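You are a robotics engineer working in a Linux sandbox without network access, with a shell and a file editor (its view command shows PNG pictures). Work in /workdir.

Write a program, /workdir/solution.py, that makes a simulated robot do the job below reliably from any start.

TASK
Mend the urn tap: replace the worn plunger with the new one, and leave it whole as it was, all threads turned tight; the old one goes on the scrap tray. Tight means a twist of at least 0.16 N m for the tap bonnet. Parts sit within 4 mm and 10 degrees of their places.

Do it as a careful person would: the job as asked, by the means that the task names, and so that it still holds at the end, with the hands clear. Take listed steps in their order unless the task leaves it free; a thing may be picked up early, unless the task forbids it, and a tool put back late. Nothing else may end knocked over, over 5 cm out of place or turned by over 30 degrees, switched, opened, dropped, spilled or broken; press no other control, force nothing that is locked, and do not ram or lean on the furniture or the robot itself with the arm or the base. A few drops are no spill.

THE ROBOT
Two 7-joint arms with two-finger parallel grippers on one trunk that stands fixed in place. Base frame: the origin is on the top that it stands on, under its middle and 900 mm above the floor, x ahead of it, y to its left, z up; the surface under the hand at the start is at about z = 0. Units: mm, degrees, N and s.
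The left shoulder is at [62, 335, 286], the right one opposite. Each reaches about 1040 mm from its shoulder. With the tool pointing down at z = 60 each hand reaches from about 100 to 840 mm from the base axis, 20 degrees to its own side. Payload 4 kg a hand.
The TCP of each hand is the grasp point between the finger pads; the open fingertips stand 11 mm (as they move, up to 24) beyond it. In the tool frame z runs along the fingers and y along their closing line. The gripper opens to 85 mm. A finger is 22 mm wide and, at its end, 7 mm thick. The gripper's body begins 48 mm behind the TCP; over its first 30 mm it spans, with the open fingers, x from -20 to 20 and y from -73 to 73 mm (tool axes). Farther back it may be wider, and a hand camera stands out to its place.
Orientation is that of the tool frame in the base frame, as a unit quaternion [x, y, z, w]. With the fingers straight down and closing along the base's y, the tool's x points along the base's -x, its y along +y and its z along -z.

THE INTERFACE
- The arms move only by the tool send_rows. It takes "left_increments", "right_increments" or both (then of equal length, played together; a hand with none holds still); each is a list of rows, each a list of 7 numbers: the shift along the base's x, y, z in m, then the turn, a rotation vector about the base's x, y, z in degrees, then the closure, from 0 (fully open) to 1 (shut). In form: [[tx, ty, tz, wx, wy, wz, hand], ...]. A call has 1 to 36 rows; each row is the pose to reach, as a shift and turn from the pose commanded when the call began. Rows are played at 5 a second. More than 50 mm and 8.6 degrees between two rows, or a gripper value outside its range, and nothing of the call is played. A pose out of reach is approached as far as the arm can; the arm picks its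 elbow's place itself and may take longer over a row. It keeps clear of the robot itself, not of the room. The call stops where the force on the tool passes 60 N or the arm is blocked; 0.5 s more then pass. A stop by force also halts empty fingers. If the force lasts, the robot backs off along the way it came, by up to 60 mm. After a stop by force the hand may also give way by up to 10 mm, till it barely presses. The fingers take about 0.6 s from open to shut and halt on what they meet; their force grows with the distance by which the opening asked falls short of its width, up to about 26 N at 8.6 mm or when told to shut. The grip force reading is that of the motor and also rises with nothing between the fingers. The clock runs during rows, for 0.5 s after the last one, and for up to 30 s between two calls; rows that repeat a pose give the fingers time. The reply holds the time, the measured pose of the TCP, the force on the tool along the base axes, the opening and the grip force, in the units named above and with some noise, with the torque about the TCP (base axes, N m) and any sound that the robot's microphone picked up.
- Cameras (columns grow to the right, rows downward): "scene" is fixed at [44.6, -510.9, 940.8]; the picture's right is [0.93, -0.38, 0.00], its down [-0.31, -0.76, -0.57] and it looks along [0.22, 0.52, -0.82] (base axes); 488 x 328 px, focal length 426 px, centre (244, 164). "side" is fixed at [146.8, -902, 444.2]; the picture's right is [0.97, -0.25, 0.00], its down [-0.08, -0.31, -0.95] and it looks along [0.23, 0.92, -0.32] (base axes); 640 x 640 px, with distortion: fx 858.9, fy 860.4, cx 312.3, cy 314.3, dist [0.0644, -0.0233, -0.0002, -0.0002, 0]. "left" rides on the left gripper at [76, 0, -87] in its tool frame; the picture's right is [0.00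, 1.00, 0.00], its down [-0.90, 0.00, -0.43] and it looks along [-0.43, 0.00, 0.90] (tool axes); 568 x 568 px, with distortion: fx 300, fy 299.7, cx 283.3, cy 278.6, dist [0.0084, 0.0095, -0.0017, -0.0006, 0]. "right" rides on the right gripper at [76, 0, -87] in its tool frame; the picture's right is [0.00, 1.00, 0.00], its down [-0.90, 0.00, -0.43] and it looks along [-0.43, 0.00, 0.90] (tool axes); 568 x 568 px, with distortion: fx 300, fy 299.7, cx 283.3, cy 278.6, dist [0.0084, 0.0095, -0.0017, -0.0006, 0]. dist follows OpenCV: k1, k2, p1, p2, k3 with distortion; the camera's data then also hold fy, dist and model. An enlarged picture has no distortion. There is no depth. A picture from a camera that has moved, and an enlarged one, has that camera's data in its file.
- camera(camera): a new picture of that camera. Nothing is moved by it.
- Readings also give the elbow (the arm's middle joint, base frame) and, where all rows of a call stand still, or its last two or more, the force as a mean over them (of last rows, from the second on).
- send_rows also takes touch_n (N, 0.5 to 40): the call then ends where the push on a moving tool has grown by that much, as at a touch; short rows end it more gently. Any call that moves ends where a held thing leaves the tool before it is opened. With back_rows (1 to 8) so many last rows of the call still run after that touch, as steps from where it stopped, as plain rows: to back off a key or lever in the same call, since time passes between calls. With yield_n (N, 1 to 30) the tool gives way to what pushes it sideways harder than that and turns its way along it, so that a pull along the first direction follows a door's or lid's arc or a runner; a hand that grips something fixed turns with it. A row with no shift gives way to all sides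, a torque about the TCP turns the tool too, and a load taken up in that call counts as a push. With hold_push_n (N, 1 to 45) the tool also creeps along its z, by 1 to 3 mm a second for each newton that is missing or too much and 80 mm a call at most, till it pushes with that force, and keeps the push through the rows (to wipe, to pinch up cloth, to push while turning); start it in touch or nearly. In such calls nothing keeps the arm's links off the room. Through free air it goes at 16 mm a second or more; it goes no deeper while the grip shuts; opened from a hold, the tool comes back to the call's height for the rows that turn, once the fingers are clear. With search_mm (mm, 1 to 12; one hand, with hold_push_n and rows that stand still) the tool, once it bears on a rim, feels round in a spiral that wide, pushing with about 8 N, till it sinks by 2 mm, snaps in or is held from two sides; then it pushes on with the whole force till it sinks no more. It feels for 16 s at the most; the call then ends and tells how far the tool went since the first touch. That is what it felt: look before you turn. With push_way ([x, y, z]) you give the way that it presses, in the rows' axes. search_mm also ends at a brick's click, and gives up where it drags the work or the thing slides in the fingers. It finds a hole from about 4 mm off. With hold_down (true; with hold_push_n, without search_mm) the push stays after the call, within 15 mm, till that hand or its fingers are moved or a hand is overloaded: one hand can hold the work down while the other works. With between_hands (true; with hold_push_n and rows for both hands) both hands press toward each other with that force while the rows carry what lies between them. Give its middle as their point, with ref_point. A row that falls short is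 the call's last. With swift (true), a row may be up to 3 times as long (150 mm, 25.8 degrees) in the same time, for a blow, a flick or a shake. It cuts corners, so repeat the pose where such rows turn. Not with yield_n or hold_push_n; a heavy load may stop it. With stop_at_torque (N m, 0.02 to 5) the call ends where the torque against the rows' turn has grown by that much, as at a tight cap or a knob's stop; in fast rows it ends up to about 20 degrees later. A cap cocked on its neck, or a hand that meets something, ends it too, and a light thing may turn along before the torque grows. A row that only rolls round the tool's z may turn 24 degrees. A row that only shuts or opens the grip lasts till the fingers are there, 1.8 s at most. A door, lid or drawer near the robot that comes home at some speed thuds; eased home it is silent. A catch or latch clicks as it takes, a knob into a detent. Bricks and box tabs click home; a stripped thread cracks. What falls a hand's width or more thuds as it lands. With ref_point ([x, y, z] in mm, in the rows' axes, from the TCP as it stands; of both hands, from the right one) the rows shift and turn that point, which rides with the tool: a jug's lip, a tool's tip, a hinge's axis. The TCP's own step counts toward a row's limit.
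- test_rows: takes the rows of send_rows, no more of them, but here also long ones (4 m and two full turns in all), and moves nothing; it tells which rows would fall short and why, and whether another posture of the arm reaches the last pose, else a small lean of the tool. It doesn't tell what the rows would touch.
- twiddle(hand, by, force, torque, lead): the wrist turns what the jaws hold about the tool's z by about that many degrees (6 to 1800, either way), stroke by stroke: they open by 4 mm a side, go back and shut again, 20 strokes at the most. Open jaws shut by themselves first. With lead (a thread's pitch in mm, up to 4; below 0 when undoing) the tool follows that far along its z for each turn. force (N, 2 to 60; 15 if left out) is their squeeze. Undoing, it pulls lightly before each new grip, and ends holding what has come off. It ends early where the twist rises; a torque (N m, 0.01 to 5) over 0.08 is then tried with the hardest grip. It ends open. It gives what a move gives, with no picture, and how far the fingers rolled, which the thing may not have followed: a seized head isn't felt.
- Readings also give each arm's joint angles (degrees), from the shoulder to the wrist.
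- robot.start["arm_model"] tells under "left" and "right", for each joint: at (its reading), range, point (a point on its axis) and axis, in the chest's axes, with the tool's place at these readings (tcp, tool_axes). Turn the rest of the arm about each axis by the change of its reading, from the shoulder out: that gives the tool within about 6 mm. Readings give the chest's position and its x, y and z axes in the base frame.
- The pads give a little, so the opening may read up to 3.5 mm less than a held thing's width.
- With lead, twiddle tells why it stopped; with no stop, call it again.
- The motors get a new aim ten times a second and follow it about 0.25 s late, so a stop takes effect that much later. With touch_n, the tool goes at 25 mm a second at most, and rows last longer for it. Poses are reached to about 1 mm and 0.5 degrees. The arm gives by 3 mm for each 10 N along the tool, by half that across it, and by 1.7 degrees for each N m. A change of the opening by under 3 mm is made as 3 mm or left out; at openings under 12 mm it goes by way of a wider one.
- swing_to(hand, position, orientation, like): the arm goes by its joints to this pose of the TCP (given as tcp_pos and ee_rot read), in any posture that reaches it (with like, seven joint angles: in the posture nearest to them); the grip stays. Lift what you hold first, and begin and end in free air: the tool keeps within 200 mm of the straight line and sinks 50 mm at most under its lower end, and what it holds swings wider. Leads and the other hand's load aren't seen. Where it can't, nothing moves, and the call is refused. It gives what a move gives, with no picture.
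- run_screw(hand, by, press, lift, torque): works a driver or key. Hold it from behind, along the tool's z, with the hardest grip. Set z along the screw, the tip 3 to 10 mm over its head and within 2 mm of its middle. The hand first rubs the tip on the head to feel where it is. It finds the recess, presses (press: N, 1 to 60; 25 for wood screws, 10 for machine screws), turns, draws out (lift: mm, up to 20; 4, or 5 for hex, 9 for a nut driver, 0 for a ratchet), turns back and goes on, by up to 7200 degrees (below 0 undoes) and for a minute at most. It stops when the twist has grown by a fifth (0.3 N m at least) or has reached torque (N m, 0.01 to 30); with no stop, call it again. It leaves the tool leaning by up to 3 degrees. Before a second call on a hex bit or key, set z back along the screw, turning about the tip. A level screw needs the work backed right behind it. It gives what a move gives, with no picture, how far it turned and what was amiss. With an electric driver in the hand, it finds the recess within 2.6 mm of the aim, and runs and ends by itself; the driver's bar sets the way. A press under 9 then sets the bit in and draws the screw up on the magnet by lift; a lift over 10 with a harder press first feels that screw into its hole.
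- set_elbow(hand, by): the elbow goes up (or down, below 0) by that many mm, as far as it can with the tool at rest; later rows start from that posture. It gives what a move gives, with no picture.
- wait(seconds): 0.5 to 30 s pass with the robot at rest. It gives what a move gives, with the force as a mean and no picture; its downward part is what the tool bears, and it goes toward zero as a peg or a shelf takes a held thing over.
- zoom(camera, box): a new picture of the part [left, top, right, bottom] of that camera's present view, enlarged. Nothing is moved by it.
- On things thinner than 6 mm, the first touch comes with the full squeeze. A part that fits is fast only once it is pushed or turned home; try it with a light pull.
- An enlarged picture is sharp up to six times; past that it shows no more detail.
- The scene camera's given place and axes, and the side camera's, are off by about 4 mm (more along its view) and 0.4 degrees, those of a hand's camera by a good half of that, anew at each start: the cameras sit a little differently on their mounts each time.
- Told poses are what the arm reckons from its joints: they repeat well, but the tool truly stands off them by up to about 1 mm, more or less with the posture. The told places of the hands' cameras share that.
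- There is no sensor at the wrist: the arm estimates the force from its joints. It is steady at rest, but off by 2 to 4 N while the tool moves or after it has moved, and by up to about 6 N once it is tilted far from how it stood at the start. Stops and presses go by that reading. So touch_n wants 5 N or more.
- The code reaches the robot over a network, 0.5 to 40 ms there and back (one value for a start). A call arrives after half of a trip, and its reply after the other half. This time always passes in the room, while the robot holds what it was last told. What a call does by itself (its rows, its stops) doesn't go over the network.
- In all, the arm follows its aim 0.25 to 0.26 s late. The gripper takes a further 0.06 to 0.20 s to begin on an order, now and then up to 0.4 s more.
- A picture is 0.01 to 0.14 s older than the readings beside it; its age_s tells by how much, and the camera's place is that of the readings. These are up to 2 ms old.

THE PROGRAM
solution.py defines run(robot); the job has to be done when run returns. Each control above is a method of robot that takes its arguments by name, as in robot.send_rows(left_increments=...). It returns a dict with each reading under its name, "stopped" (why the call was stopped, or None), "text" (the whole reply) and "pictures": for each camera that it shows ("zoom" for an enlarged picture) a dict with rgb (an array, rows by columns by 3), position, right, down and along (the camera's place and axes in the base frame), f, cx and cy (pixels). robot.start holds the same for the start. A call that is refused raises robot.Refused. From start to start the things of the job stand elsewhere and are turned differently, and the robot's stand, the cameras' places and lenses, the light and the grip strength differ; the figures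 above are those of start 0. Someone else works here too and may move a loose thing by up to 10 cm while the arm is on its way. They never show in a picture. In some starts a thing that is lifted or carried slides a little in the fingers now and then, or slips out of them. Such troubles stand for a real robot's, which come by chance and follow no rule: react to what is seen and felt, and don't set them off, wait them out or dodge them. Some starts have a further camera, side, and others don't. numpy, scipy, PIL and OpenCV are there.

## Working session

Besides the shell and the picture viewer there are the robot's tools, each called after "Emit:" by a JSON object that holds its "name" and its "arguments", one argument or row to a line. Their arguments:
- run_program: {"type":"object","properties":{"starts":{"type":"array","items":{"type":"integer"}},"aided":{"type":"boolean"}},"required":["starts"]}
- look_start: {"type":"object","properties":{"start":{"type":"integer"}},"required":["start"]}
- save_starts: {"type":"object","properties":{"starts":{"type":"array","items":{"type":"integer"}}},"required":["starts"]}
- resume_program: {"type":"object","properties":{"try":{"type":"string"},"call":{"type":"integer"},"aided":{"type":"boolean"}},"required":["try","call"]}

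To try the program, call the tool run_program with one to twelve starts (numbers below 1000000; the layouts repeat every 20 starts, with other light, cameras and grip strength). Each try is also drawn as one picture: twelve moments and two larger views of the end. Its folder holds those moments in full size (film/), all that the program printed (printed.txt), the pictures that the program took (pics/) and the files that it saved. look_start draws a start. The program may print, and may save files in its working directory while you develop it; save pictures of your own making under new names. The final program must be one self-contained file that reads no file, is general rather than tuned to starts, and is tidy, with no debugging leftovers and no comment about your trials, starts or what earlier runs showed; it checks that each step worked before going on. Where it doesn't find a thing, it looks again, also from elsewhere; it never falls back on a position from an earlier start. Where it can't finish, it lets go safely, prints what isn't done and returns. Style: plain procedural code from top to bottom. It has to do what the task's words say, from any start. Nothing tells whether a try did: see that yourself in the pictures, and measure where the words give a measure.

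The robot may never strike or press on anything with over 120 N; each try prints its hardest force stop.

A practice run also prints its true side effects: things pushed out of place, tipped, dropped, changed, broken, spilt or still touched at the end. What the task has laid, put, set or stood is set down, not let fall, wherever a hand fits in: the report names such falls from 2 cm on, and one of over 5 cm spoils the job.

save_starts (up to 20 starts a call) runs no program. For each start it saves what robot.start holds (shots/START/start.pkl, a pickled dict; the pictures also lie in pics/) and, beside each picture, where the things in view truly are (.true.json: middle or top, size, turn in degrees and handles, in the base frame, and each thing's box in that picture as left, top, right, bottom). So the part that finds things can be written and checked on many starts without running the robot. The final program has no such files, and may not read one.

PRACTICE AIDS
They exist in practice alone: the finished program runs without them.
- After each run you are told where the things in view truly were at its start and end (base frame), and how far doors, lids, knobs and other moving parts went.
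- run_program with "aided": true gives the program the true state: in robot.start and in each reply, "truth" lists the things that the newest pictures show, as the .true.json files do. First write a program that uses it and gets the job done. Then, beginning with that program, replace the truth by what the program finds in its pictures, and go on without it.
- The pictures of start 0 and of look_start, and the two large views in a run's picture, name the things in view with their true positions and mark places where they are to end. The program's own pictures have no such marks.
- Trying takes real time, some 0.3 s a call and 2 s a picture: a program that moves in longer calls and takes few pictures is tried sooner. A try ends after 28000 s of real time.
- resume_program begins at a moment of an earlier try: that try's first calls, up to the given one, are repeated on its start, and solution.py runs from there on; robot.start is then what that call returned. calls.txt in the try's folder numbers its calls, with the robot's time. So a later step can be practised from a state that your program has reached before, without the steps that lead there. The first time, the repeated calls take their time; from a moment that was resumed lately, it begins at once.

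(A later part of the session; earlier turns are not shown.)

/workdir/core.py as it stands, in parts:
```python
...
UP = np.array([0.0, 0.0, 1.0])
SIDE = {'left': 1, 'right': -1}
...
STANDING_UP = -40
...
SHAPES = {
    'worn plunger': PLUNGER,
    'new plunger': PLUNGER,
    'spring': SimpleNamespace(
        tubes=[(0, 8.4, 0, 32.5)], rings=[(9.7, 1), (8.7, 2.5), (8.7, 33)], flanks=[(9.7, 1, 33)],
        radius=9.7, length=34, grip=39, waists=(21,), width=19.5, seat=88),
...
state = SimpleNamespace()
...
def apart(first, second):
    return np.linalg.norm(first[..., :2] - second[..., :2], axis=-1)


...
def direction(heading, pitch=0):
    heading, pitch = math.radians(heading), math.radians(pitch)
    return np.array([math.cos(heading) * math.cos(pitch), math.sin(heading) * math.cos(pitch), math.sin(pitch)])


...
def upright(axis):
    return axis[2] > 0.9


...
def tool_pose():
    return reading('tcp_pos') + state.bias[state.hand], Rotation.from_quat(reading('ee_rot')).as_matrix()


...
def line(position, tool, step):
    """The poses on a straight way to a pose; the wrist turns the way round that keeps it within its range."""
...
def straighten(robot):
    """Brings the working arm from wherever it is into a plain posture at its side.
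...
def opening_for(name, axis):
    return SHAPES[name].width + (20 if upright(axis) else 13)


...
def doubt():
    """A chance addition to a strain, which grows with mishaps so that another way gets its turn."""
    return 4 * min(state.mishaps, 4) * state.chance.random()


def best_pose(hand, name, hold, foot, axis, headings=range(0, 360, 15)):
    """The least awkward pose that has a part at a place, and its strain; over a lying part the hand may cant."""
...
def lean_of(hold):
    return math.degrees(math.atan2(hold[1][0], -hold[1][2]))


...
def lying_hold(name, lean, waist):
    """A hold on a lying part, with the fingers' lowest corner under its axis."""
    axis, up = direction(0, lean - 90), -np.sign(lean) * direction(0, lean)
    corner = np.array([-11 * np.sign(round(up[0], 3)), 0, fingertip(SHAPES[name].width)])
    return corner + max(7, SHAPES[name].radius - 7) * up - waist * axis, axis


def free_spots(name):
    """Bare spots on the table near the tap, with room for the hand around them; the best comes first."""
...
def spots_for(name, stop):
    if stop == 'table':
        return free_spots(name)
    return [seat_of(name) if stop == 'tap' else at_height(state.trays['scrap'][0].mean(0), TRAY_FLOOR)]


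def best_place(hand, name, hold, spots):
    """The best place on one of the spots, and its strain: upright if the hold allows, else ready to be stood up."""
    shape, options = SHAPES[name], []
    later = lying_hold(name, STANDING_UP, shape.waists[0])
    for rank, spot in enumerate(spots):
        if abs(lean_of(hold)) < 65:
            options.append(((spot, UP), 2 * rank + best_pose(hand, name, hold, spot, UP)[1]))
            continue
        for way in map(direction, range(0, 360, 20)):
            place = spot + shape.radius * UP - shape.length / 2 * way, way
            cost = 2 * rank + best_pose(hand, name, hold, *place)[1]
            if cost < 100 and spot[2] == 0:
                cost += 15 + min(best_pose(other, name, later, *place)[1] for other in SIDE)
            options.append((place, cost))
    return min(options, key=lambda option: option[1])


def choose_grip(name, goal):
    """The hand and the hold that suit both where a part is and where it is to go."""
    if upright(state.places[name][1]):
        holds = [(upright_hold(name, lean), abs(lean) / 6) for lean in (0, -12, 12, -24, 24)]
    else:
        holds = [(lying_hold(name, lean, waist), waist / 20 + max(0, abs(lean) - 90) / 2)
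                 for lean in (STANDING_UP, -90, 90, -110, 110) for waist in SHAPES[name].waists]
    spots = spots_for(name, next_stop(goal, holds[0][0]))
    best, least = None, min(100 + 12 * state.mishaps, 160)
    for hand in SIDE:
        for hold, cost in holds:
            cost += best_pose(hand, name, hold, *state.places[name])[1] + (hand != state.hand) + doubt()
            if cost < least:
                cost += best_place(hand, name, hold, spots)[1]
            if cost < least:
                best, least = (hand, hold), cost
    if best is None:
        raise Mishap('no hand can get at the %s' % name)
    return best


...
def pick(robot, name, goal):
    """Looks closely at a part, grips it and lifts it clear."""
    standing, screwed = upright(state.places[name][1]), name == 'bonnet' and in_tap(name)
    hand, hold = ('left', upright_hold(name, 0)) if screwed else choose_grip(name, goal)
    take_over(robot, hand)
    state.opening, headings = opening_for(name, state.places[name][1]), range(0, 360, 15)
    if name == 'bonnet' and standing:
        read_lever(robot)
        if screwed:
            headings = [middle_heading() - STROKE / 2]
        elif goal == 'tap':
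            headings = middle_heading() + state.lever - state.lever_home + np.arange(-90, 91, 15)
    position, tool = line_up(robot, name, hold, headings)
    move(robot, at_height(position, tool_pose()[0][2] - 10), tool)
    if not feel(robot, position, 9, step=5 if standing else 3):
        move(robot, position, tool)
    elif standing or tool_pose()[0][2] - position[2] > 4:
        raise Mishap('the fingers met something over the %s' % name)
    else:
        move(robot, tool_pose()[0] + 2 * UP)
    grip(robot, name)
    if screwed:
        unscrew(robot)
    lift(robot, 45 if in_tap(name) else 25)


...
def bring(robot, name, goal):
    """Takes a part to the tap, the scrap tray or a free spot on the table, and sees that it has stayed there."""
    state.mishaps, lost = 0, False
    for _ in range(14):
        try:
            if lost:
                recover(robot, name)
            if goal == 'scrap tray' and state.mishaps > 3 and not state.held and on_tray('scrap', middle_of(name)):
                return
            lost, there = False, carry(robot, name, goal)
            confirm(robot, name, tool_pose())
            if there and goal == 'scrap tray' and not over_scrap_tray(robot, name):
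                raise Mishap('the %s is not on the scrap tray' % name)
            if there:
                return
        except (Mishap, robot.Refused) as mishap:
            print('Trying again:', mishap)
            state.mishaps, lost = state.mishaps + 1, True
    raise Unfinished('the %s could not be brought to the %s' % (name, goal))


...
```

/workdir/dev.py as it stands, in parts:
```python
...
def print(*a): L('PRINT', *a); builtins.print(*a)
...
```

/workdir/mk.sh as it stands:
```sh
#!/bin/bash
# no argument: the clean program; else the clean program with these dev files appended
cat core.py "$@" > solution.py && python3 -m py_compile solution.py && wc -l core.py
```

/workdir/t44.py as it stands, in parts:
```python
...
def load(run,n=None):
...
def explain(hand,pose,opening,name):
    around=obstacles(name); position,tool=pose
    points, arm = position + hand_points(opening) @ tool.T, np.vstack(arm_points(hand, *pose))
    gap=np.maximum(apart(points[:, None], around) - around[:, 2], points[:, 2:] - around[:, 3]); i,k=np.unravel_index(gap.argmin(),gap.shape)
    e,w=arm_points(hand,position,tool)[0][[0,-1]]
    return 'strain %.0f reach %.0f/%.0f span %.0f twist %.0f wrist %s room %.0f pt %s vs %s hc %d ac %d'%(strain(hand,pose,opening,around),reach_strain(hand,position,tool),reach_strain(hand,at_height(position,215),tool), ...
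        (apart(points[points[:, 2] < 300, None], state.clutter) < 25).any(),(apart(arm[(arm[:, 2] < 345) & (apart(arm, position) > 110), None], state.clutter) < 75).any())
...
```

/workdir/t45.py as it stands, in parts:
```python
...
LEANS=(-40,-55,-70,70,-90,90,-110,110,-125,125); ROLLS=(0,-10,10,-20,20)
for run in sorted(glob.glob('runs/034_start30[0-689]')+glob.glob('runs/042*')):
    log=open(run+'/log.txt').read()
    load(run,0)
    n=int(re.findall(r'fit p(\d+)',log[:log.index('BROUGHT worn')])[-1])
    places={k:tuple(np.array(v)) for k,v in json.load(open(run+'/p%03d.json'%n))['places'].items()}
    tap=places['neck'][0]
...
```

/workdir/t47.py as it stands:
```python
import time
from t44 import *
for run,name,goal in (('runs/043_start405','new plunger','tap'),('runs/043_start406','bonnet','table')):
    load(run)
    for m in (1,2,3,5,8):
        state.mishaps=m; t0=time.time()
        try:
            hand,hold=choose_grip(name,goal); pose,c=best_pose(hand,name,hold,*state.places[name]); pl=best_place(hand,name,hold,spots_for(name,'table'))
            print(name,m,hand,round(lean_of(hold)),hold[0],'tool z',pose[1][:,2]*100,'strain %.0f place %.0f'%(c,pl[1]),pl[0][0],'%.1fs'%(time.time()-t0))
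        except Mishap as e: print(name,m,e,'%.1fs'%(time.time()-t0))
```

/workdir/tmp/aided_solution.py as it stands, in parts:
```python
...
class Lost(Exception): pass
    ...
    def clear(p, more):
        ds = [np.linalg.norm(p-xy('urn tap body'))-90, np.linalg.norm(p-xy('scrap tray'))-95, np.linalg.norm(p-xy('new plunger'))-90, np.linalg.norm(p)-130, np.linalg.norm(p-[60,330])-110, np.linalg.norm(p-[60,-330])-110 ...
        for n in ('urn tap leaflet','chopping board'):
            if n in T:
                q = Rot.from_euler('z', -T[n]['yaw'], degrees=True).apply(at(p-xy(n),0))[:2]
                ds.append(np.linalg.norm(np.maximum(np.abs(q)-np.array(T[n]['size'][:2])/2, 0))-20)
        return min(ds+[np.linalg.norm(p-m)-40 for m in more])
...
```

```bash
cd /workdir && cat > t48.py <<'EOF'
from t44 import *
load('runs/043_start405'); name='new plunger'
print(free_spots(name))
for hand in ('right',):
  for lean in (-90,-110,110,-125,125):
    for waist in SHAPES[name].waists:
        hold=lying_hold(name,lean,waist); pose=best_pose(hand,name,hold,*state.places[name])[0]
        print(hand,lean,waist,explain(hand,pose,opening_for(name,state.places[name][1]),name),'| place %.0f'%best_place(hand,name,hold,spots_for(name,'table'))[1])
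c=state.clutter; print(c[apart(c,np.array([100,280,0]))<150][:,:2].tolist())
EOF
python3 t48.py
```

```text
[array([192., -62.,   0.]), array([ 394., -100.,    0.]), array([ 114., -118.,    0.]), array([210., 386.,   0.]), array([108., 182.,   0.]), array([368., 324.,   0.])]
right -90 42 strain 116 reach 110/110 span 626 twist -144 wrist [196. 275. 326.] room 3 pt [  0. -26.   0.] vs [195. 222.   3.  18.] hc 0 ac 0 | place 48
right -90 60 strain 239 reach 111/111 span 640 twist -145 wrist [188. 291. 324.] room -8 pt [ -40.   40. -300.] vs [ 62. 335.  85. 500.] hc 0 ac 0 | place 50
right -110 42 strain 111 reach 102/102 span 510 twist -140 wrist [190. 156. 331.] room -2 pt [ 98.  24. -65.] vs [186. 105.   4. 100.] hc 0 ac 0 | place 68
right -110 60 strain 105 reach 102/102 span 523 twist -141 wrist [182. 173. 328.] room 10 pt [ 11. -26.   0.] vs [196. 229.   3.  18.] hc 0 ac 0 | place 53
right 110 42 strain 118 reach 0/0 span 545 twist 43 wrist [239. 179. 326.] room -6 pt [ 98. -24. -65.] vs [ 62. 335.  85. 500.] hc 0 ac 0 | place 79
right 110 60 strain 219 reach 1/1 span 558 twist 42 wrist [231. 195. 323.] room -21 pt [ 98. -24. -65.] vs [ 62. 335.  85. 500.] hc 1 ac 0 | place 79
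right -125 42 strain 126 reach 116/102 span 414 twist -136 wrist [183.  60. 301.] room -4 pt [ 98.  24. -65.] vs [203.  85.  14.  97.] hc 0 ac 0 | place 111
right -125 60 strain 126 reach 116/103 span 427 twist -138 wrist [176.  76. 298.] room -3 pt [ 105.    0. -110.] vs [203.  85.  14.  97.] hc 0 ac 0 | place 110
right 125 42 strain 11 reach 6/0 span 448 twist 47 wrist [226.  81. 305.] room 5 pt [-11.  26.   0.] vs [192. 203.   3.  18.] hc 0 ac 0 | place 105
right 125 60 strain 14 reach 7/2 span 460 twist 45 wrist [218.  97. 302.] room 1 pt [ 98. -24. -65.] vs [ 62. 335.  85. 500.] hc 0 ac 0 | place 102
[[80.0, 300.0], [100.0, 300.0], [100.0, 320.0], [100.0, 340.0], [120.0, 320.0], [120.0, 340.0]]
```

```bash
cd /workdir && cat > t48.py <<'EOF'
from t44 import *
load('runs/043_start405'); name='new plunger'; sh=SHAPES[name]; later=lying_hold(name,-40,42)
for lean in (-90,110):
    hold=lying_hold(name,lean,42); out=[]
    for rank,spot in enumerate(free_spots(name)):
        for h in range(0,360,20):
            way=direction(h); place=spot+sh.radius*UP-sh.length/2*way,way
            a=best_pose('right',name,hold,*place); bs=[(best_pose(o,name,later,*place),o) for o in SIDE]; b=min(bs,key=lambda x:x[0][1])
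            out.append((2*rank+15+a[1]+b[0][1],spot,h,explain('right',a[0],23,name),b[1],explain(b[1],b[0][0],23,name)))
    out.sort(key=lambda o:o[0])
    for o in out[:3]: print(lean,round(o[0]),o[1],o[2],'\n   ',o[3],'\n   ',o[4],o[5])
EOF
python3 t48.py
```

```text
-90 48 [192. -62.   0.] 300 
    strain 3 reach 3/0 span 304 twist 56 wrist [195. -67. 338.] room 15 pt [-20. -42. -15.] vs [ 174. -122.    3.   30.] hc 0 ac 0 
    right strain 11 reach 4/1 span 305 twist 106 wrist [ 352. -264.  224.] room 2 pt [-20. -42. -15.] vs [ 182. -122.    3.   30.] hc 0 ac 0
-90 68 [ 394. -100.    0.] 260 
    strain 30 reach 0/0 span 406 twist 45 wrist [ 393. -106.  338.] room 23 pt [-20. -42. -15.] vs [ 323. -117.    3.   30.] hc 1 ac 0 
    right strain 21 reach 20/3 span 294 twist 83 wrist [ 350. -351.  228.] room 14 pt [-20. -44. -48.] vs [ 326. -154.    3.   30.] hc 0 ac 0
-90 78 [ 394. -100.    0.] 280 
    strain 31 reach 1/1 span 408 twist 65 wrist [ 395. -106.  338.] room 29 pt [  0. -42. -15.] vs [ 323. -117.    3.   30.] hc 1 ac 0 
    right strain 10 reach 10/1 span 346 twist 104 wrist [ 401. -357.  224.] room 23 pt [ 20. -42. -15.] vs [ 323. -125.    3.   30.] hc 0 ac 0
110 79 [ 394. -100.    0.] 280 
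    strain 32 reach 2/2 span 459 twist -126 wrist [377.  -4. 322.] room 29 pt [  0.  42. -15.] vs [ 322. -110.    3.   30.] hc 1 ac 0 
    right strain 10 reach 10/1 span 346 twist 104 wrist [ 401. -357.  224.] room 23 pt [ 20. -42. -15.] vs [ 323. -125.    3.   30.] hc 0 ac 0
110 147 [108. 182.   0.] 160 
    strain 2 reach 2/2 span 504 twist 86 wrist [200. 149. 322.] room 19 pt [-20. -42. -15.] vs [105. 107.  12.  19.] hc 0 ac 0 
    left strain 122 reach 114/106 span 212 twist 141 wrist [-131.  269.  228.] room -2 pt [-30. -45. -80.] vs [ 62. 335.  85. 500.] hc 0 ac 0
110 149 [192. -62.   0.] 320 
    strain 4 reach 4/4 span 389 twist -117 wrist [152.  42. 317.] room 24 pt [11. 20. 24.] vs [ 205. -120.    3.   30.] hc 0 ac 0 
    right strain 111 reach 102/102 span 348 twist 121 wrist [ 387. -226.  228.] room -3 pt [-20. -42. -15.] vs [ 198. -120.    3.   30.] hc 0 ac 0
```

```bash
cd /workdir && python3 - <<'EOF'
s = open('core.py').read()
old = s[s.index("    best, least = None, min(100 + 12"):s.index("    if best is None:")]
new = '''    limit = min(100 + 12 * state.mishaps, 150)
    best, least = None, 2 * limit
    for hand in SIDE:
        for hold, cost in holds:
            cost += best_pose(hand, name, hold, *state.places[name])[1] + (hand != state.hand) + doubt()
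            if cost < min(least, limit):
                cost += best_place(hand, name, hold, spots)[1]
                if cost < least:
                    best, least = (hand, hold), cost
'''
s = s.replace(old, new)
open('core.py', 'w').write(s)
EOF
python3 t47.py; ./mk.sh dev.py dev_slip.py
```

```text
new plunger 1 no hand can get at the new plunger 0.1s
new plunger 2 no hand can get at the new plunger 0.1s
new plunger 3 right -110 [65.   0.  -2.7] tool z [ -8.6  18.  -98. ] strain 106 place 67 [174.  -30.8  11.5] 1.5s
new plunger 5 right -110 [65.   0.  -2.7] tool z [ -8.6  18.  -98. ] strain 114 place 64 [174.  -30.8  11.5] 2.1s
new plunger 8 right -110 [65.   0.  -2.7] tool z [ -8.6  18.  -98. ] strain 109 place 65 [174.  -30.8  11.5] 4.3s
bonnet 1 left 90 [-38.    0.    7.5] tool z [-19.3   1.8 -98.1] strain 32 place 29 [312.2 -71.7  21.7] 3.5s
bonnet 2 left 90 [-38.    0.    7.5] tool z [-19.3   1.8 -98.1] strain 31 place 32 [312.2 -71.7  21.7] 3.6s
bonnet 3 left 90 [-38.    0.    7.5] tool z [-19.3   1.8 -98.1] strain 34 place 38 [312.2 -71.7  21.7] 3.6s
bonnet 5 right -90 [38.   0.   7.5] tool z [-19.3   1.8 -98.1] strain 38 place 41 [312.2 -71.7  21.7] 3.7s
bonnet 8 right -90 [38.   0.   7.5] tool z [-19.3   1.8 -98.1] strain 31 place 37 [312.2 -71.7  21.7] 3.7s
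1251 core.py
```

Emit:
{"name": "run_program", "arguments": {
  "starts": [405,406,410,411,412,413,414,415],
  "aided": true
}}

```text
start 405: the program ran to its end; ended at 863 s after 514 calls; force stops 0; side effects: none; picture: runs/044_start405/film.png
truly, at the start (base frame, mm): urn tap body middle [156.0, 67.0, 50.0], turned -68.0 degrees; new plunger middle [244.0, 219.0, 40.0], turned -98.0 degrees; tap bonnet middle [142.0, 61.0, 135.0], turned -68.0 degrees; scrap tray middle [255.0, -182.0, 15.0], turned 95.0 degrees; urn tap leaflet middle [496.0, 171.0, 133.0], turned -102.0 degrees; spares tray middle [247.0, 239.0, 9.0], turned -98.0 degrees
truly, at the end (base frame, mm): urn tap body middle [155.0, 67.0, 50.0], turned -68.0 degrees; new plunger middle [142.0, 61.0, 102.0], turned -98.0 degrees; tap bonnet middle [141.0, 61.0, 135.0], turned -67.0 degrees; worn plunger middle [254.0, -190.0, 40.0], turned -30.0 degrees; scrap tray middle [256.0, -187.0, 15.0], turned 99.0 degrees; tea towel middle [499.0, -680.0, 3.0], its own corners [[611.0, -770.0, 1.0], [612.0, -764.0, 3.0], [604.0, -765.0, 5.0], [601.0, -768.0, 6.0]], 26% lying open
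Trying again: the worn plunger is no longer in the fingers
Trying again: the bonnet is no longer in the fingers
Trying again: the hand does not reach there
Trying again: row 1 steps farther than a row can; nothing moved

start 406: the program ran to its end; ended at 733 s after 435 calls; force stops 0; side effects: none; picture: runs/044_start406/film.png
truly, at the start (base frame, mm): urn tap body middle [175.0, -22.0, 50.0], turned -59.0 degrees; new plunger middle [300.0, 196.0, 40.0], turned -95.0 degrees; tap bonnet middle [162.0, -30.0, 135.0], turned -59.0 degrees; scrap tray middle [234.0, -255.0, 15.0], turned -16.0 degrees; urn tap leaflet middle [582.0, 157.0, 133.0], turned -108.0 degrees; spares tray middle [302.0, 215.0, 9.0], turned -95.0 degrees; chopping board middle [600.0, -320.0, 7.0], turned 90.0 degrees
truly, at the end (base frame, mm): urn tap body middle [175.0, -23.0, 50.0], turned -59.0 degrees; new plunger middle [162.0, -30.0, 102.0], turned -141.0 degrees; tap bonnet middle [162.0, -30.0, 135.0], turned 127.0 degrees; worn plunger middle [233.0, -255.0, 40.0], turned -59.0 degrees; scrap tray middle [234.0, -255.0, 15.0], turned -16.0 degrees; tea towel middle [499.0, -680.0, 3.0], its own corners [[611.0, -770.0, 1.0], [612.0, -764.0, 3.0], [604.0, -765.0, 5.0], [601.0, -768.0, 6.0]], 26% lying open
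truly, parts that move: label drawer slides from 0 (shut) to 240 (open) mm: 0 at the start, 0 to 0 on the way, 0 at the end; scoop drawer slides from 0 (shut) to 240 (open) mm: 0 at the start, 0 to 0 on the way, 0 at the end
Trying again: the bonnet is no longer in the fingers
Trying again: the bonnet is no longer in the fingers
Trying again: the bonnet is no longer in the fingers

start 410: the program ran to its end; ended at 1009 s after 589 calls; force stops 0; side effects: none; picture: runs/044_start410/film.png
truly, at the start (base frame, mm): urn tap body middle [205.0, 79.0, 50.0], turned -19.0 degrees; new plunger middle [236.0, 223.0, 40.0], turned -81.0 degrees; tap bonnet middle [200.0, 65.0, 135.0], turned -19.0 degrees; scrap tray middle [264.0, -175.0, 15.0], turned -162.0 degrees; urn tap leaflet middle [486.0, 209.0, 133.0], turned -104.0 degrees; spares tray middle [233.0, 242.0, 9.0], turned -81.0 degrees; chopping board middle [550.0, -270.0, 7.0], turned 90.0 degrees
truly, at the end (base frame, mm): urn tap body middle [205.0, 79.0, 50.0], turned -19.0 degrees; new plunger middle [200.0, 64.0, 102.0], turned -88.0 degrees; tap spring middle [344.0, 325.0, 10.0], turned -110.0 degrees; tap bonnet middle [134.0, -64.0, 45.0], turned -21.0 degrees; worn plunger middle [261.0, -176.0, 40.0], turned -11.0 degrees; scrap tray middle [264.0, -175.0, 15.0], turned -162.0 degrees; urn tap leaflet middle [486.0, 209.0, 133.0], turned -104.0 degrees; spares tray middle [233.0, 242.0, 9.0], turned -81.0 degrees; tea towel middle [449.0, -630.0, 3.0], its own corners [[561.0, -721.0, 1.0], [562.0, -714.0, 3.0], [553.0, -716.0, 5.0], [551.0, -719.0, 6.0]], 26% lying open
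Trying again: the worn plunger is no longer in the fingers
Trying again: the spring is no longer in the fingers
Trying again: the spring is no longer in the fingers
Trying again: row 1 steps farther than a row can; nothing moved
Trying again: the hand does not reach there
Trying again: row 1 steps farther than a row can; nothing moved
Trying again: the hand does not reach there
Stopped, as the spring could not be brought to the tap. Not done: spring to the tap, bonnet to the tap.
The hand stays where it is: the hand does not reach there

start 411: the program ran to its end; ended at 600 s after 366 calls; force stops 0; side effects: none; picture: runs/044_start411/film.png
truly, at the start (base frame, mm): urn tap body middle [290.0, 116.0, 50.0], turned -138.0 degrees; new plunger middle [203.0, 306.0, 40.0], turned -110.0 degrees; tap bonnet middle [280.0, 127.0, 135.0], turned -138.0 degrees; scrap tray middle [149.0, -88.0, 15.0], turned 173.0 degrees; urn tap leaflet middle [551.0, 264.0, 133.0], turned -101.0 degrees; chopping board middle [550.0, -220.0, 7.0], turned 90.0 degrees
truly, at the end (base frame, mm): urn tap body middle [290.0, 116.0, 50.0], turned -138.0 degrees; new plunger middle [280.0, 127.0, 102.0], turned -125.0 degrees; tap bonnet middle [280.0, 127.0, 135.0], turned -137.0 degrees; worn plunger middle [148.0, -90.0, 40.0], turned -87.0 degrees; scrap tray middle [149.0, -88.0, 15.0], turned 173.0 degrees; tea towel middle [449.0, -580.0, 3.0], its own corners [[561.0, -671.0, 1.0], [562.0, -664.0, 3.0], [553.0, -666.0, 5.0], [551.0, -669.0, 6.0]], 26% lying open
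truly, parts that move: label drawer slides from 0 (shut) to 240 (open) mm: 0 at the start, 0 to 0 on the way, 0 at the end; scoop drawer slides from 0 (shut) to 240 (open) mm: 0 at the start, 0 to 0 on the way, 0 at the end
Trying again: the worn plunger is no longer in the fingers
Trying again: the bonnet is no longer in the fingers

start 412: the program ran to its end; ended at 563 s after 353 calls; force stops 0; side effects: none; picture: runs/044_start412/film.png
truly, at the start (base frame, mm): urn tap body middle [252.0, -16.0, 50.0], turned -149.0 degrees; new plunger middle [207.0, 190.0, 40.0], turned -114.0 degrees; tap bonnet middle [244.0, -3.0, 135.0], turned -149.0 degrees; scrap tray middle [208.0, -215.0, 15.0], turned -58.0 degrees; chopping board middle [600.0, -320.0, 7.0], turned 90.0 degrees; urn tap leaflet middle [513.0, 203.0, 133.0], turned -89.0 degrees; spares tray middle [215.0, 209.0, 9.0], turned -114.0 degrees
truly, at the end (base frame, mm): urn tap body middle [252.0, -16.0, 50.0], turned -149.0 degrees; new plunger middle [244.0, -3.0, 102.0], turned -129.0 degrees; tap spring middle [245.0, -3.0, 105.0], turned -86.0 degrees; tap bonnet middle [244.0, -3.0, 135.0], turned -148.0 degrees; worn plunger middle [207.0, -217.0, 40.0], turned -164.0 degrees; scrap tray middle [208.0, -215.0, 15.0], turned -58.0 degrees; tea towel middle [499.0, -680.0, 3.0], its own corners [[611.0, -770.0, 1.0], [612.0, -764.0, 3.0], [604.0, -765.0, 5.0], [601.0, -768.0, 6.0]], 26% lying open
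Trying again: the bonnet is no longer in the fingers
Trying again: the spring is no longer in the fingers

start 413: the program ran to its end; ended at 750 s after 447 calls; force stops 0; side effects: none; picture: runs/044_start413/film.png
truly, at the start (base frame, mm): urn tap body middle [296.0, 64.0, 50.0], turned -90.0 degrees; new plunger middle [269.0, 247.0, 40.0], turned -97.0 degrees; tap bonnet middle [281.0, 64.0, 135.0], turned -90.0 degrees; scrap tray middle [255.0, -161.0, 15.0], turned -115.0 degrees; urn tap leaflet middle [592.0, 245.0, 133.0], turned -101.0 degrees; spares tray middle [272.0, 267.0, 9.0], turned -97.0 degrees
truly, at the end (base frame, mm): urn tap body middle [296.0, 64.0, 50.0], turned -90.0 degrees; new plunger middle [281.0, 64.0, 102.0], turned 105.0 degrees; tap spring middle [280.0, 63.0, 105.0], turned -58.0 degrees; tap bonnet middle [281.0, 64.0, 135.0], turned 90.0 degrees; worn plunger middle [251.0, -163.0, 40.0], turned -104.0 degrees; scrap tray middle [255.0, -161.0, 15.0], turned -115.0 degrees
truly, parts that move: label drawer slides from 0 (shut) to 240 (open) mm: 0 at the start, 0 to 0 on the way, 0 at the end
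Trying again: the bonnet is no longer in the fingers
Trying again: the new plunger is no longer in the fingers
Trying again: the spring is not where it was

start 414: the program ran to its end; ended at 599 s after 362 calls; force stops 0; side effects: none; picture: runs/044_start414/film.png
truly, at the start (base frame, mm): urn tap body middle [177.0, 130.0, 50.0], turned -43.0 degrees; new plunger middle [219.0, 321.0, 40.0], turned -80.0 degrees; tap bonnet middle [166.0, 119.0, 135.0], turned -43.0 degrees; scrap tray middle [230.0, -158.0, 15.0], turned -152.0 degrees; urn tap leaflet middle [499.0, 281.0, 133.0], turned -96.0 degrees; spares tray middle [215.0, 341.0, 9.0], turned -80.0 degrees; chopping board middle [550.0, -220.0, 7.0], turned 90.0 degrees
truly, at the end (base frame, mm): urn tap body middle [177.0, 130.0, 50.0], turned -43.0 degrees; new plunger middle [166.0, 119.0, 102.0], turned -131.0 degrees; tap spring middle [167.0, 119.0, 105.0], turned -31.0 degrees; tap bonnet middle [166.0, 119.0, 135.0], turned -43.0 degrees; worn plunger middle [229.0, -161.0, 40.0], turned -58.0 degrees; scrap tray middle [231.0, -158.0, 15.0], turned -152.0 degrees; tea towel middle [449.0, -580.0, 3.0], its own corners [[561.0, -670.0, 1.0], [562.0, -664.0, 3.0], [554.0, -665.0, 5.0], [551.0, -668.0, 6.0]], 26% lying open
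Trying again: the spring is no longer in the fingers
Trying again: the new plunger is no longer in the fingers

start 415: the program ran to its end; ended at 559 s after 351 calls; force stops 0; side effects: none; picture: runs/044_start415/film.png
truly, at the start (base frame, mm): urn tap body middle [300.0, -80.0, 50.0], turned -81.0 degrees; new plunger middle [235.0, 134.0, 40.0], turned -98.0 degrees; tap bonnet middle [285.0, -82.0, 135.0], turned -81.0 degrees; scrap tray middle [292.0, -319.0, 15.0], turned -38.0 degrees; urn tap leaflet middle [568.0, 78.0, 133.0], turned -83.0 degrees; chopping board middle [600.0, -370.0, 7.0], turned 90.0 degrees; tea towel middle [499.0, -730.0, 3.0], its own corners [[611.0, -821.0, 1.0], [612.0, -814.0, 3.0], [603.0, -816.0, 5.0], [601.0, -819.0, 6.0]], 26% lying open
truly, at the end (base frame, mm): urn tap body middle [300.0, -80.0, 50.0], turned -81.0 degrees; new plunger middle [286.0, -82.0, 102.0], turned -74.0 degrees; tap spring middle [287.0, -83.0, 105.0], turned -55.0 degrees; tap bonnet middle [285.0, -82.0, 135.0], turned -80.0 degrees; worn plunger middle [293.0, -322.0, 40.0], turned -126.0 degrees; scrap tray middle [292.0, -319.0, 15.0], turned -38.0 degrees
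truly, parts that move: label drawer slides from 0 (shut) to 240 (open) mm: 0 at the start, 0 to 0 on the way, 0 at the end; scoop drawer slides from 0 (shut) to 240 (open) mm: 0 at the start, 0 to 0 on the way, 0 at the end
Trying again: the new plunger is no longer in the fingers
Trying again: the spring is no longer in the fingers
```

```bash
cd /workdir && for s in 410 405 406; do echo == $s; grep "FOUND\|SLIP\|MISHAP\|PRINT\|choose.*\(-40\|90\|110\)$\|picked.*hold \[ *-\?[1-9]\|stop.*blocked" runs/044_start$s/log.txt | grep -v "PRINT Trying again: the" | cut -c1-170 ; done
```

```text
== 410
145 233.5 SLIP worn plunger
146 237.2 !! MISHAP the worn plunger is no longer in the fingers
160 261.9 FOUND worn plunger [ 263.39 -173.43    4.  ] [0. 0. 1.] true-est [-1.4 -1.6  0. ] tilt 0 yaw -26.0
179 290.2 picked worn plunger left hold [-13.98   0.    68.36] gap 10.1 gripN 31.3 F [-0.8 -0.3 -3.5] j [ 38.  47. -46.  94.  42.  44.  -9.]
216 337.5 SLIP new plunger
246 387.2 !! MISHAP the spring is no longer in the fingers
260 410.5 FOUND spring [311.16 -30.06   9.7 ] [ 0.97 -0.26  0.  ] true-est [ 0.4 -2.5 -0.7] tilt 90 yaw -102.0
269 423.6 choose spring left hold [21.    0.   17.18] -90
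284 453.8 picked spring left hold [21.26  0.   18.22] gap 19.6 gripN 30.9 F [ 0.3  0.  -3.1] j [ 17.  59. -63. 102.  61.  61.  88.]
295 472.5 choose spring left hold [ 7.86  0.   35.76] -40
307 495.8 picked spring left hold [ 7.95 -0.   36.09] gap 19.6 gripN 31.1 F [ 0.6 -0.4 -1.9] j [  1.  61. -42. 140.  33. -25.  50.]
308 497.5 !! MISHAP the spring is no longer in the fingers
322 522.9 FOUND spring [284.24 -31.92   9.7 ] [0.36 0.93 0.  ] true-est [-0.3  0.1 -0.7] tilt 90 yaw 160.0
331 535.7 choose spring left hold [28.34  0.   10.42] -110
342 560.3 picked spring left hold [27.02  0.   10.76] gap 19.6 gripN 30.6 F [ 1.2 -0.5 -1.8] j [ 39.  54. -44.  96.  46.  71.   1.]
353 577.2 choose spring left hold [21.    0.   17.18] -90
365 599.5 picked spring left hold [20.89  0.   17.26] gap 19.6 gripN 30.8 F [ 0.2 -0.8 -2.9] j [ 36.  45. -45. 111.  47.  44.  -9.]
372 607.9 choose spring right hold [-21.     0.    17.18] 90
385 637.9 picked spring right hold [-21.1  -0.   16.7] gap 19.6 gripN 30.9 F [-0.7 -1.4 -3. ] j [ 23.  42. -52. 127.  56.  38. -37.]
397 658.9 choose spring right hold [ 7.86  0.   35.76] -40
399 670.9 PRINT Trying again: row 1 steps farther than a row can; nothing moved
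412 691.5 FOUND spring [222.68 -33.86   9.7 ] [ 0.23 -0.97  0.  ] true-est [ 0.4 -0.6 -0.7] tilt 90 yaw 10.0
421 703.4 choose spring right hold [-21.     0.    17.18] 90
432 727.7 picked spring right hold [-20.48   0.    17.22] gap 19.6 gripN 31.2 F [-1.   1.1 -2.2] j [  51.   30.  -10.  129.   13.   22. -151.]
437 738.5 !! MISHAP the hand does not reach there
460 777.2 choose spring right hold [-21.     0.    17.18] 90
468 792.2 picked spring right hold [-20.92  -0.    17.38] gap 19.6 gripN 30.8 F [ 0.  -0.2 -0.9] j [  52.   29.   -9.  129.   13.   22. -152.]
475 800.5 choose spring right hold [ 7.86  0.   35.76] -40
477 812.9 PRINT Trying again: row 1 steps farther than a row can; nothing moved
490 833.3 FOUND spring [222.6  -34.97   9.7 ] [ 0.18 -0.98  0.  ] true-est [ 1.3 -0.3 -0.7] tilt 90 yaw 10.0
499 846.0 choose spring right hold [-21.     0.    17.18] 90
510 869.7 picked spring right hold [-21.19   0.    17.36] gap 19.6 gripN 30.9 F [-1.1 -1.4 -2.5] j [  50.   30.  -10.  129.   14.   22. -152.]
522 894.4 choose spring left hold [-21.     0.    17.18] 90
526 907.7 !! MISHAP the hand does not reach there
539 928.7 FOUND spring [279.79 -41.9    9.7 ] [0.78 0.63 0.  ] true-est [ 1.  -0.8 -0.7] tilt 90 yaw -50.0
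548 941.5 choose spring left hold [21.    0.   17.18] -90
568 985.0 picked spring left hold [21.24  0.   17.46] gap 19.3 gripN 30.6 F [ 0.3 -1.3 -1.5] j [ 29.  51. -44.  96.  36.  58.  51.]
579 1003.4 PRINT Stopped, as the spring could not be brought to the tap. Not done: spring to the tap, bonnet to the tap.
583 1008.5 !! MISHAP the hand does not reach there
583 1008.5 PRINT The hand stays where it is: the hand does not reach there
== 405
141 241.3 SLIP worn plunger
142 244.9 !! MISHAP the worn plunger is no longer in the fingers
156 267.4 FOUND worn plunger [142.46  61.39  89.5 ] [0. 0. 1.] true-est [-0.5  0.6 -1.5] tilt 0 yaw -63.0
270 425.1 SLIP bonnet
271 428.9 !! MISHAP the bonnet is no longer in the fingers
285 453.1 FOUND bonnet [182.45 -30.01  22.07] [ 0.21 -0.98 -0.03] true-est [-0.8  1.   0.3] tilt 90 yaw 11.0
294 469.7 choose bonnet left hold [-38.     0.     7.45] 90
305 500.4 picked bonnet left hold [-38.52   0.     7.3 ] gap 41.7 gripN 25.0 F [ 2.9  1.4 -1.6] j [ 50.  42. -34. 109.  35.  41. -24.]
318 522.5 choose bonnet left hold [24.69  0.   41.81] -40
330 549.4 picked bonnet left hold [24.91  0.   41.6 ] gap 41.7 gripN 24.5 F [-0.4 -0.7 -1.6] j [ 13.  75. -64. 133. 151.  23. -69.]
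358 595.1 picked bonnet left hold [19.77 -0.   45.54] gap 42.0 gripN 24.8 F [ 1.5  1.7 -1.9] j [-140.  -65.  -90.  135.  133.  -71.  -91.]
362 601.0 !! MISHAP the hand does not reach there
409 685.5 picked bonnet left hold [20.32 -0.   45.83] gap 42.0 gripN 24.7 F [ 3.4  1.7 -1.5] j [ -8.  27. -11. 140.  25.  38.   4.]
422 704.0 PRINT Trying again: row 1 steps farther than a row can; nothing moved
435 725.4 FOUND bonnet [142.14  61.14  99.  ] [0. 0. 1.] true-est [-0.1 -0.1 -2. ] tilt 0 yaw -160.0
== 406
 95 164.5 !! MISHAP the bonnet is no longer in the fingers
109 185.0 FOUND bonnet [229.95   0.62  41.6 ] [ 0.87  0.31 -0.39] true-est [-0.1  1.5  0.8] tilt 111 yaw 132.0
118 200.4 choose bonnet right hold [41.68  0.   -4.66] -110
130 231.3 picked bonnet right hold [41.64 -0.   -4.23] gap 40.8 gripN 36.0 F [ 0.2  0.9 -2.4] j [ -82.  -58. -107.  110.  -62.   68. -159.]
131 234.0 SLIP bonnet
132 238.2 !! MISHAP the bonnet is no longer in the fingers
146 264.3 FOUND bonnet [306.75  74.34  23.07] [-0.26 -0.97 -0.03] true-est [-2.1 -0.9 -0.7] tilt 90 yaw -15.0
155 282.1 choose bonnet right hold [38.    0.    7.45] -90
165 305.1 picked bonnet right hold [38.11 -0.    7.75] gap 40.5 gripN 35.5 F [-0.4  0.1 -2.9] j [ 32.  43. -37. 108.  39.  40. -16.]
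178 324.3 choose bonnet right hold [24.69  0.   41.81] -40
189 347.8 picked bonnet right hold [25.    0.   41.84] gap 40.5 gripN 35.1 F [-0.3  1.8 -2.8] j [-44.  70. -58. 135.  33.  10.  72.]
335 558.9 SLIP bonnet
336 563.1 !! MISHAP the bonnet is no longer in the fingers
350 585.0 FOUND bonnet [162.4  -31.94  97.5 ] [0. 0. 1.] true-est [-0.4  1.9  0.5] tilt 0 yaw -53.0
```

View /workdir/runs/044_start410/film.png

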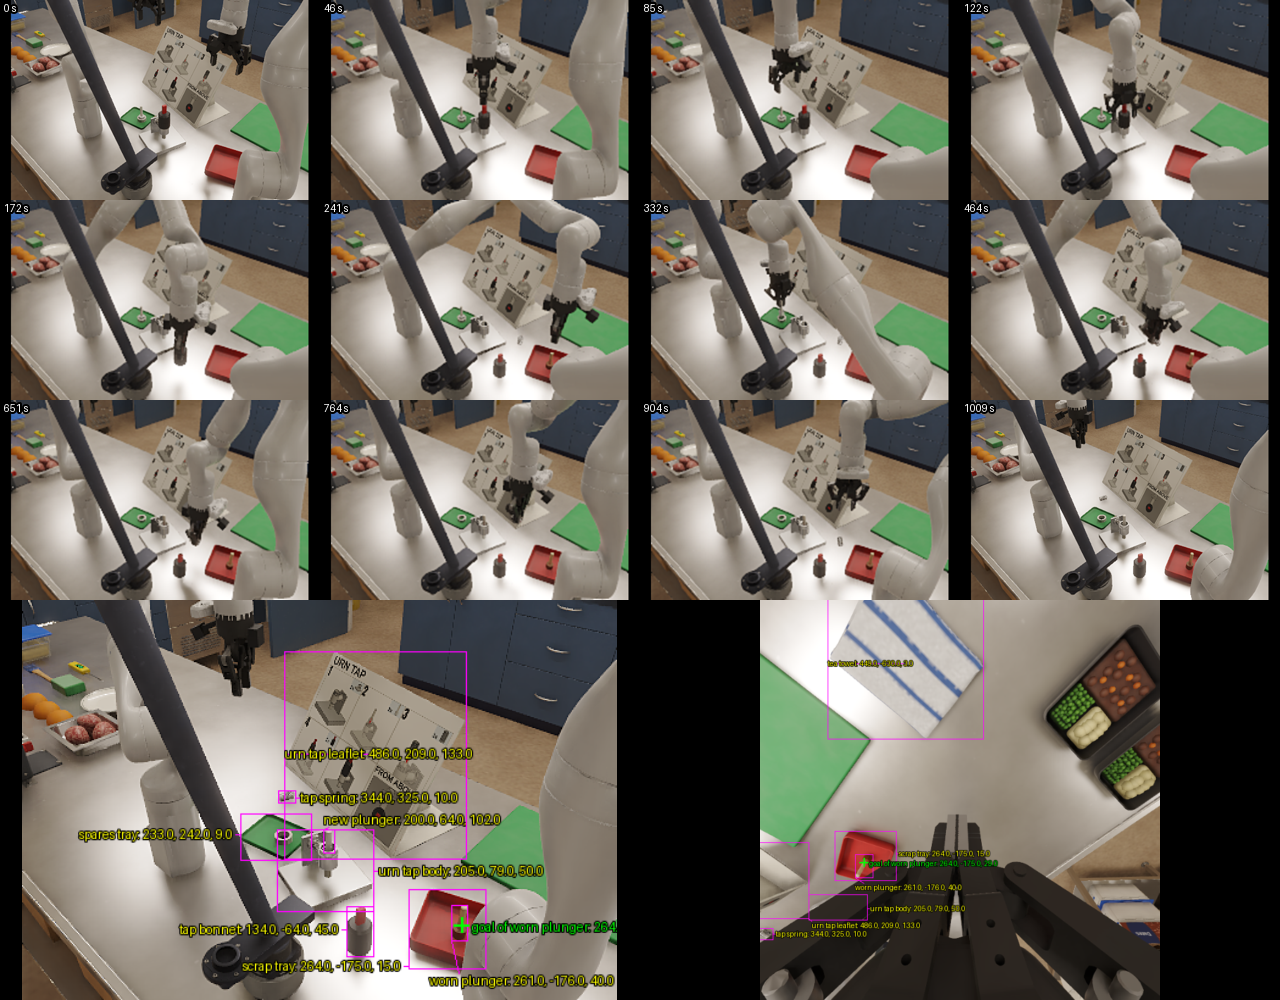

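```bash
cd /workdir && cat > t49.py <<'EOF'
import sys
from t44 import *
LE=(-40,-55,55,-30)
for run in sorted(glob.glob('runs/034_start30[0-689]')+glob.glob('runs/042*'),key=lambda r:r[-2:]):
    log=open(run+'/log.txt').read()
    load(run,0)
    n=int(re.findall(r'fit p(\d+)',log[:log.index('BROUGHT worn')])[-1])
    state.places={k:tuple(np.array(v)) for k,v in json.load(open(run+'/p%03d.json'%n))['places'].items()}
    name='spring'; sh=SHAPES[name]; spots=free_spots(name); line=[]
    for lean in LE:
        later=lying_hold(name,lean,sh.waists[0])
        standing={h:min(2*r+best_pose(h,name,later,s,UP)[1] for r,s in enumerate(spots)) for h in SIDE}
        best=[]
        for rank,spot in enumerate(spots):
            for hd in range(0,360,20):
                way=direction(hd); place=spot+sh.radius*UP-sh.length/2*way,way
                for h in SIDE: best.append((2*rank+best_pose(h,name,later,*place)[1],standing[h]))
        b=min(best,key=sum); line.append('%4d:%4.0f+%3.0f (n%2d)'%(lean,b[0],b[1],sum(sum(x)<60 for x in best)))
    print(run[-3:],len(spots),*line,flush=True)
EOF
time python3 t49.py
```

```text
300 6  -40:   1+  0 (n38)  -55:   1+  1 (n87)   55:   0+  1 (n64)  -30:   1+  0 (n24)
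301 6  -40:   9+  4 (n19)  -55:  10+ 10 (n52)   55:   4+ 19 (n34)  -30:   8+  2 (n 9)
302 6  -40:  10+  3 (n12)  -55:   9+  3 (n36)   55:   2+  9 (n30)  -30:  13+  0 (n 6)
303 6  -40:  16+  3 (n16)  -55:   4+  4 (n46)   55:   4+  6 (n40)  -30:  14+  2 (n 8)
304 6  -40:  12+  4 (n21)  -55:   5+ 11 (n56)   55:   4+ 18 (n37)  -30:  20+  1 (n13)
305 6  -40:  18+  2 (n 7)  -55:  10+  9 (n10)   55:   0+ 19 (n18)  -30:  25+  0 (n 3)
306 6  -40:  26+  0 (n10)  -55:   3+ 12 (n29)   55:   3+ 20 (n21)  -30:  31+  0 (n 7)
307 6  -40:   7+  1 (n14)  -55:   1+  3 (n44)   55:   1+ 10 (n30)  -30:  23+  2 (n 8)
308 6  -40:  17+ 14 (n 7)  -55:   8+  6 (n40)   55:   8+ 16 (n26)  -30:  24+  4 (n 5)
309 6  -40:  24+ 10 (n 5)  -55:  17+  9 (n23)   55:   6+ 35 (n 8)  -30:  66+  7 (n 0)
310 6  -40: 104+  3 (n 0)  -55:   4+  2 (n12)   55:   3+104 (n 0)  -30: 104+  6 (n 0)
311 6  -40:  13+  7 (n10)  -55:  15+  6 (n30)   55:   9+ 18 (n21)  -30:  30+  3 (n 3)
312 6  -40:   8+  5 (n12)  -55:   3+ 10 (n28)   55:   7+ 18 (n24)  -30:  18+  1 (n 6)
313 6  -40:  14+  4 (n14)  -55:   5+  5 (n39)   55:   5+ 18 (n32)  -30:  26+  6 (n 7)
314 6  -40:  29+  0 (n 2)  -55:   8+  0 (n12)   55:   9+ 72 (n 0)  -30:  86+  4 (n 0)
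315 6  -40:  14+ 13 (n10)  -55:   3+ 19 (n36)   55:  10+ 16 (n22)  -30:  25+  1 (n 7)
316 6  -40:  31+  3 (n 4)  -55:   5+  2 (n25)   55:   4+ 36 (n20)  -30:  37+  0 (n 2)
317 6  -40:  17+  2 (n 8)  -55:   5+  6 (n26)   55:   1+ 23 (n32)  -30:  28+  0 (n 2)
318 6  -40:  13+  6 (n 3)  -55:   4+  3 (n15)   55:   4+ 50 (n 4)  -30:  30+  0 (n 1)
319 6  -40:  18+  4 (n 7)  -55:   7+  2 (n31)   55:   3+ 12 (n44)  -30:  17+  2 (n 4)
real	1m49.392s
user	1m48.463s
sys	0m1.135s
```

```bash
cd /workdir && python3 - <<'EOF'
s = open('core.py').read()
old = s[s.index('def best_place('):s.index('def choose_grip(')]
new = '''def best_place(hand, name, hold, spots):
    """The best place on one of the spots, and its strain: upright if the hold allows, else ready to be stood up."""
    if abs(lean_of(hold)) < 65:
        options = [((spot, UP), 2 * rank + best_pose(hand, name, hold, spot, UP)[1]) for rank, spot in enumerate(spots)]
        return min(options, key=lambda option: option[1])
    shape, options = SHAPES[name], []
    later = lying_hold(name, STANDING_UP, shape.waists[0])
    standing_up = {other: 15 + best_place(other, name, later, spots)[1] for other in SIDE}
    for rank, spot in enumerate(spots):
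        for way in map(direction, range(0, 360, 20)):
            place = spot + shape.radius * UP - shape.length / 2 * way, way
            cost = 2 * rank + best_pose(hand, name, hold, *place)[1]
            if spot[2] == 0:
                cost += min(best_pose(other, name, later, *place)[1] + standing_up[other] for other in SIDE)
            options.append((place, cost))
    return min(options, key=lambda option: option[1])


'''
print(old)
s = s.replace(old, new)
old = '''    """Looks closely at a part, grips it and lifts it clear."""
'''
s = s.replace(old, old + '''    if not upright(-tool_pose()[1][:, 2]):
        straighten(robot)
''')
s = s.replace("    for _ in range(14):\n", "    for _ in range(20):\n")
open('core.py', 'w').write(s)
EOF
awk 'length>120' core.py; python3 t47.py | head -8
```

```text
def best_place(hand, name, hold, spots):
    """The best place on one of the spots, and its strain: upright if the hold allows, else ready to be stood up."""
    shape, options = SHAPES[name], []
    later = lying_hold(name, STANDING_UP, shape.waists[0])
    for rank, spot in enumerate(spots):
        if abs(lean_of(hold)) < 65:
            options.append(((spot, UP), 2 * rank + best_pose(hand, name, hold, spot, UP)[1]))
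            continue
        for way in map(direction, range(0, 360, 20)):
            place = spot + shape.radius * UP - shape.length / 2 * way, way
            cost = 2 * rank + best_pose(hand, name, hold, *place)[1]
            if cost < 100 and spot[2] == 0:
                cost += 15 + min(best_pose(other, name, later, *place)[1] for other in SIDE)
            options.append((place, cost))
    return min(options, key=lambda option: option[1])



new plunger 1 no hand can get at the new plunger 0.2s
new plunger 2 no hand can get at the new plunger 0.2s
new plunger 3 right -110 [65.   0.  -2.7] tool z [ -8.6  18.  -98. ] strain 106 place 74 [174.  -30.8  11.5] 3.2s
new plunger 5 right -110 [48.1  0.   3.4] tool z [ -8.6  18.  -98. ] strain 117 place 86 [400.3 -64.5  11.5] 8.5s
new plunger 8 right -110 [65.   0.  -2.7] tool z [ -8.6  18.  -98. ] strain 117 place 83 [174.  -30.8  11.5] 8.3s
bonnet 1 left 90 [-38.    0.    7.5] tool z [-19.3   1.8 -98.1] strain 32 place 35 [312.2 -71.7  21.7] 6.4s
bonnet 2 left 90 [-38.    0.    7.5] tool z [-19.3   1.8 -98.1] strain 31 place 38 [312.2 -71.7  21.7] 6.5s
bonnet 3 right -90 [38.   0.   7.5] tool z [-19.3   1.8 -98.1] strain 34 place 58 [312.2 -71.7  21.7] 5.9s
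```

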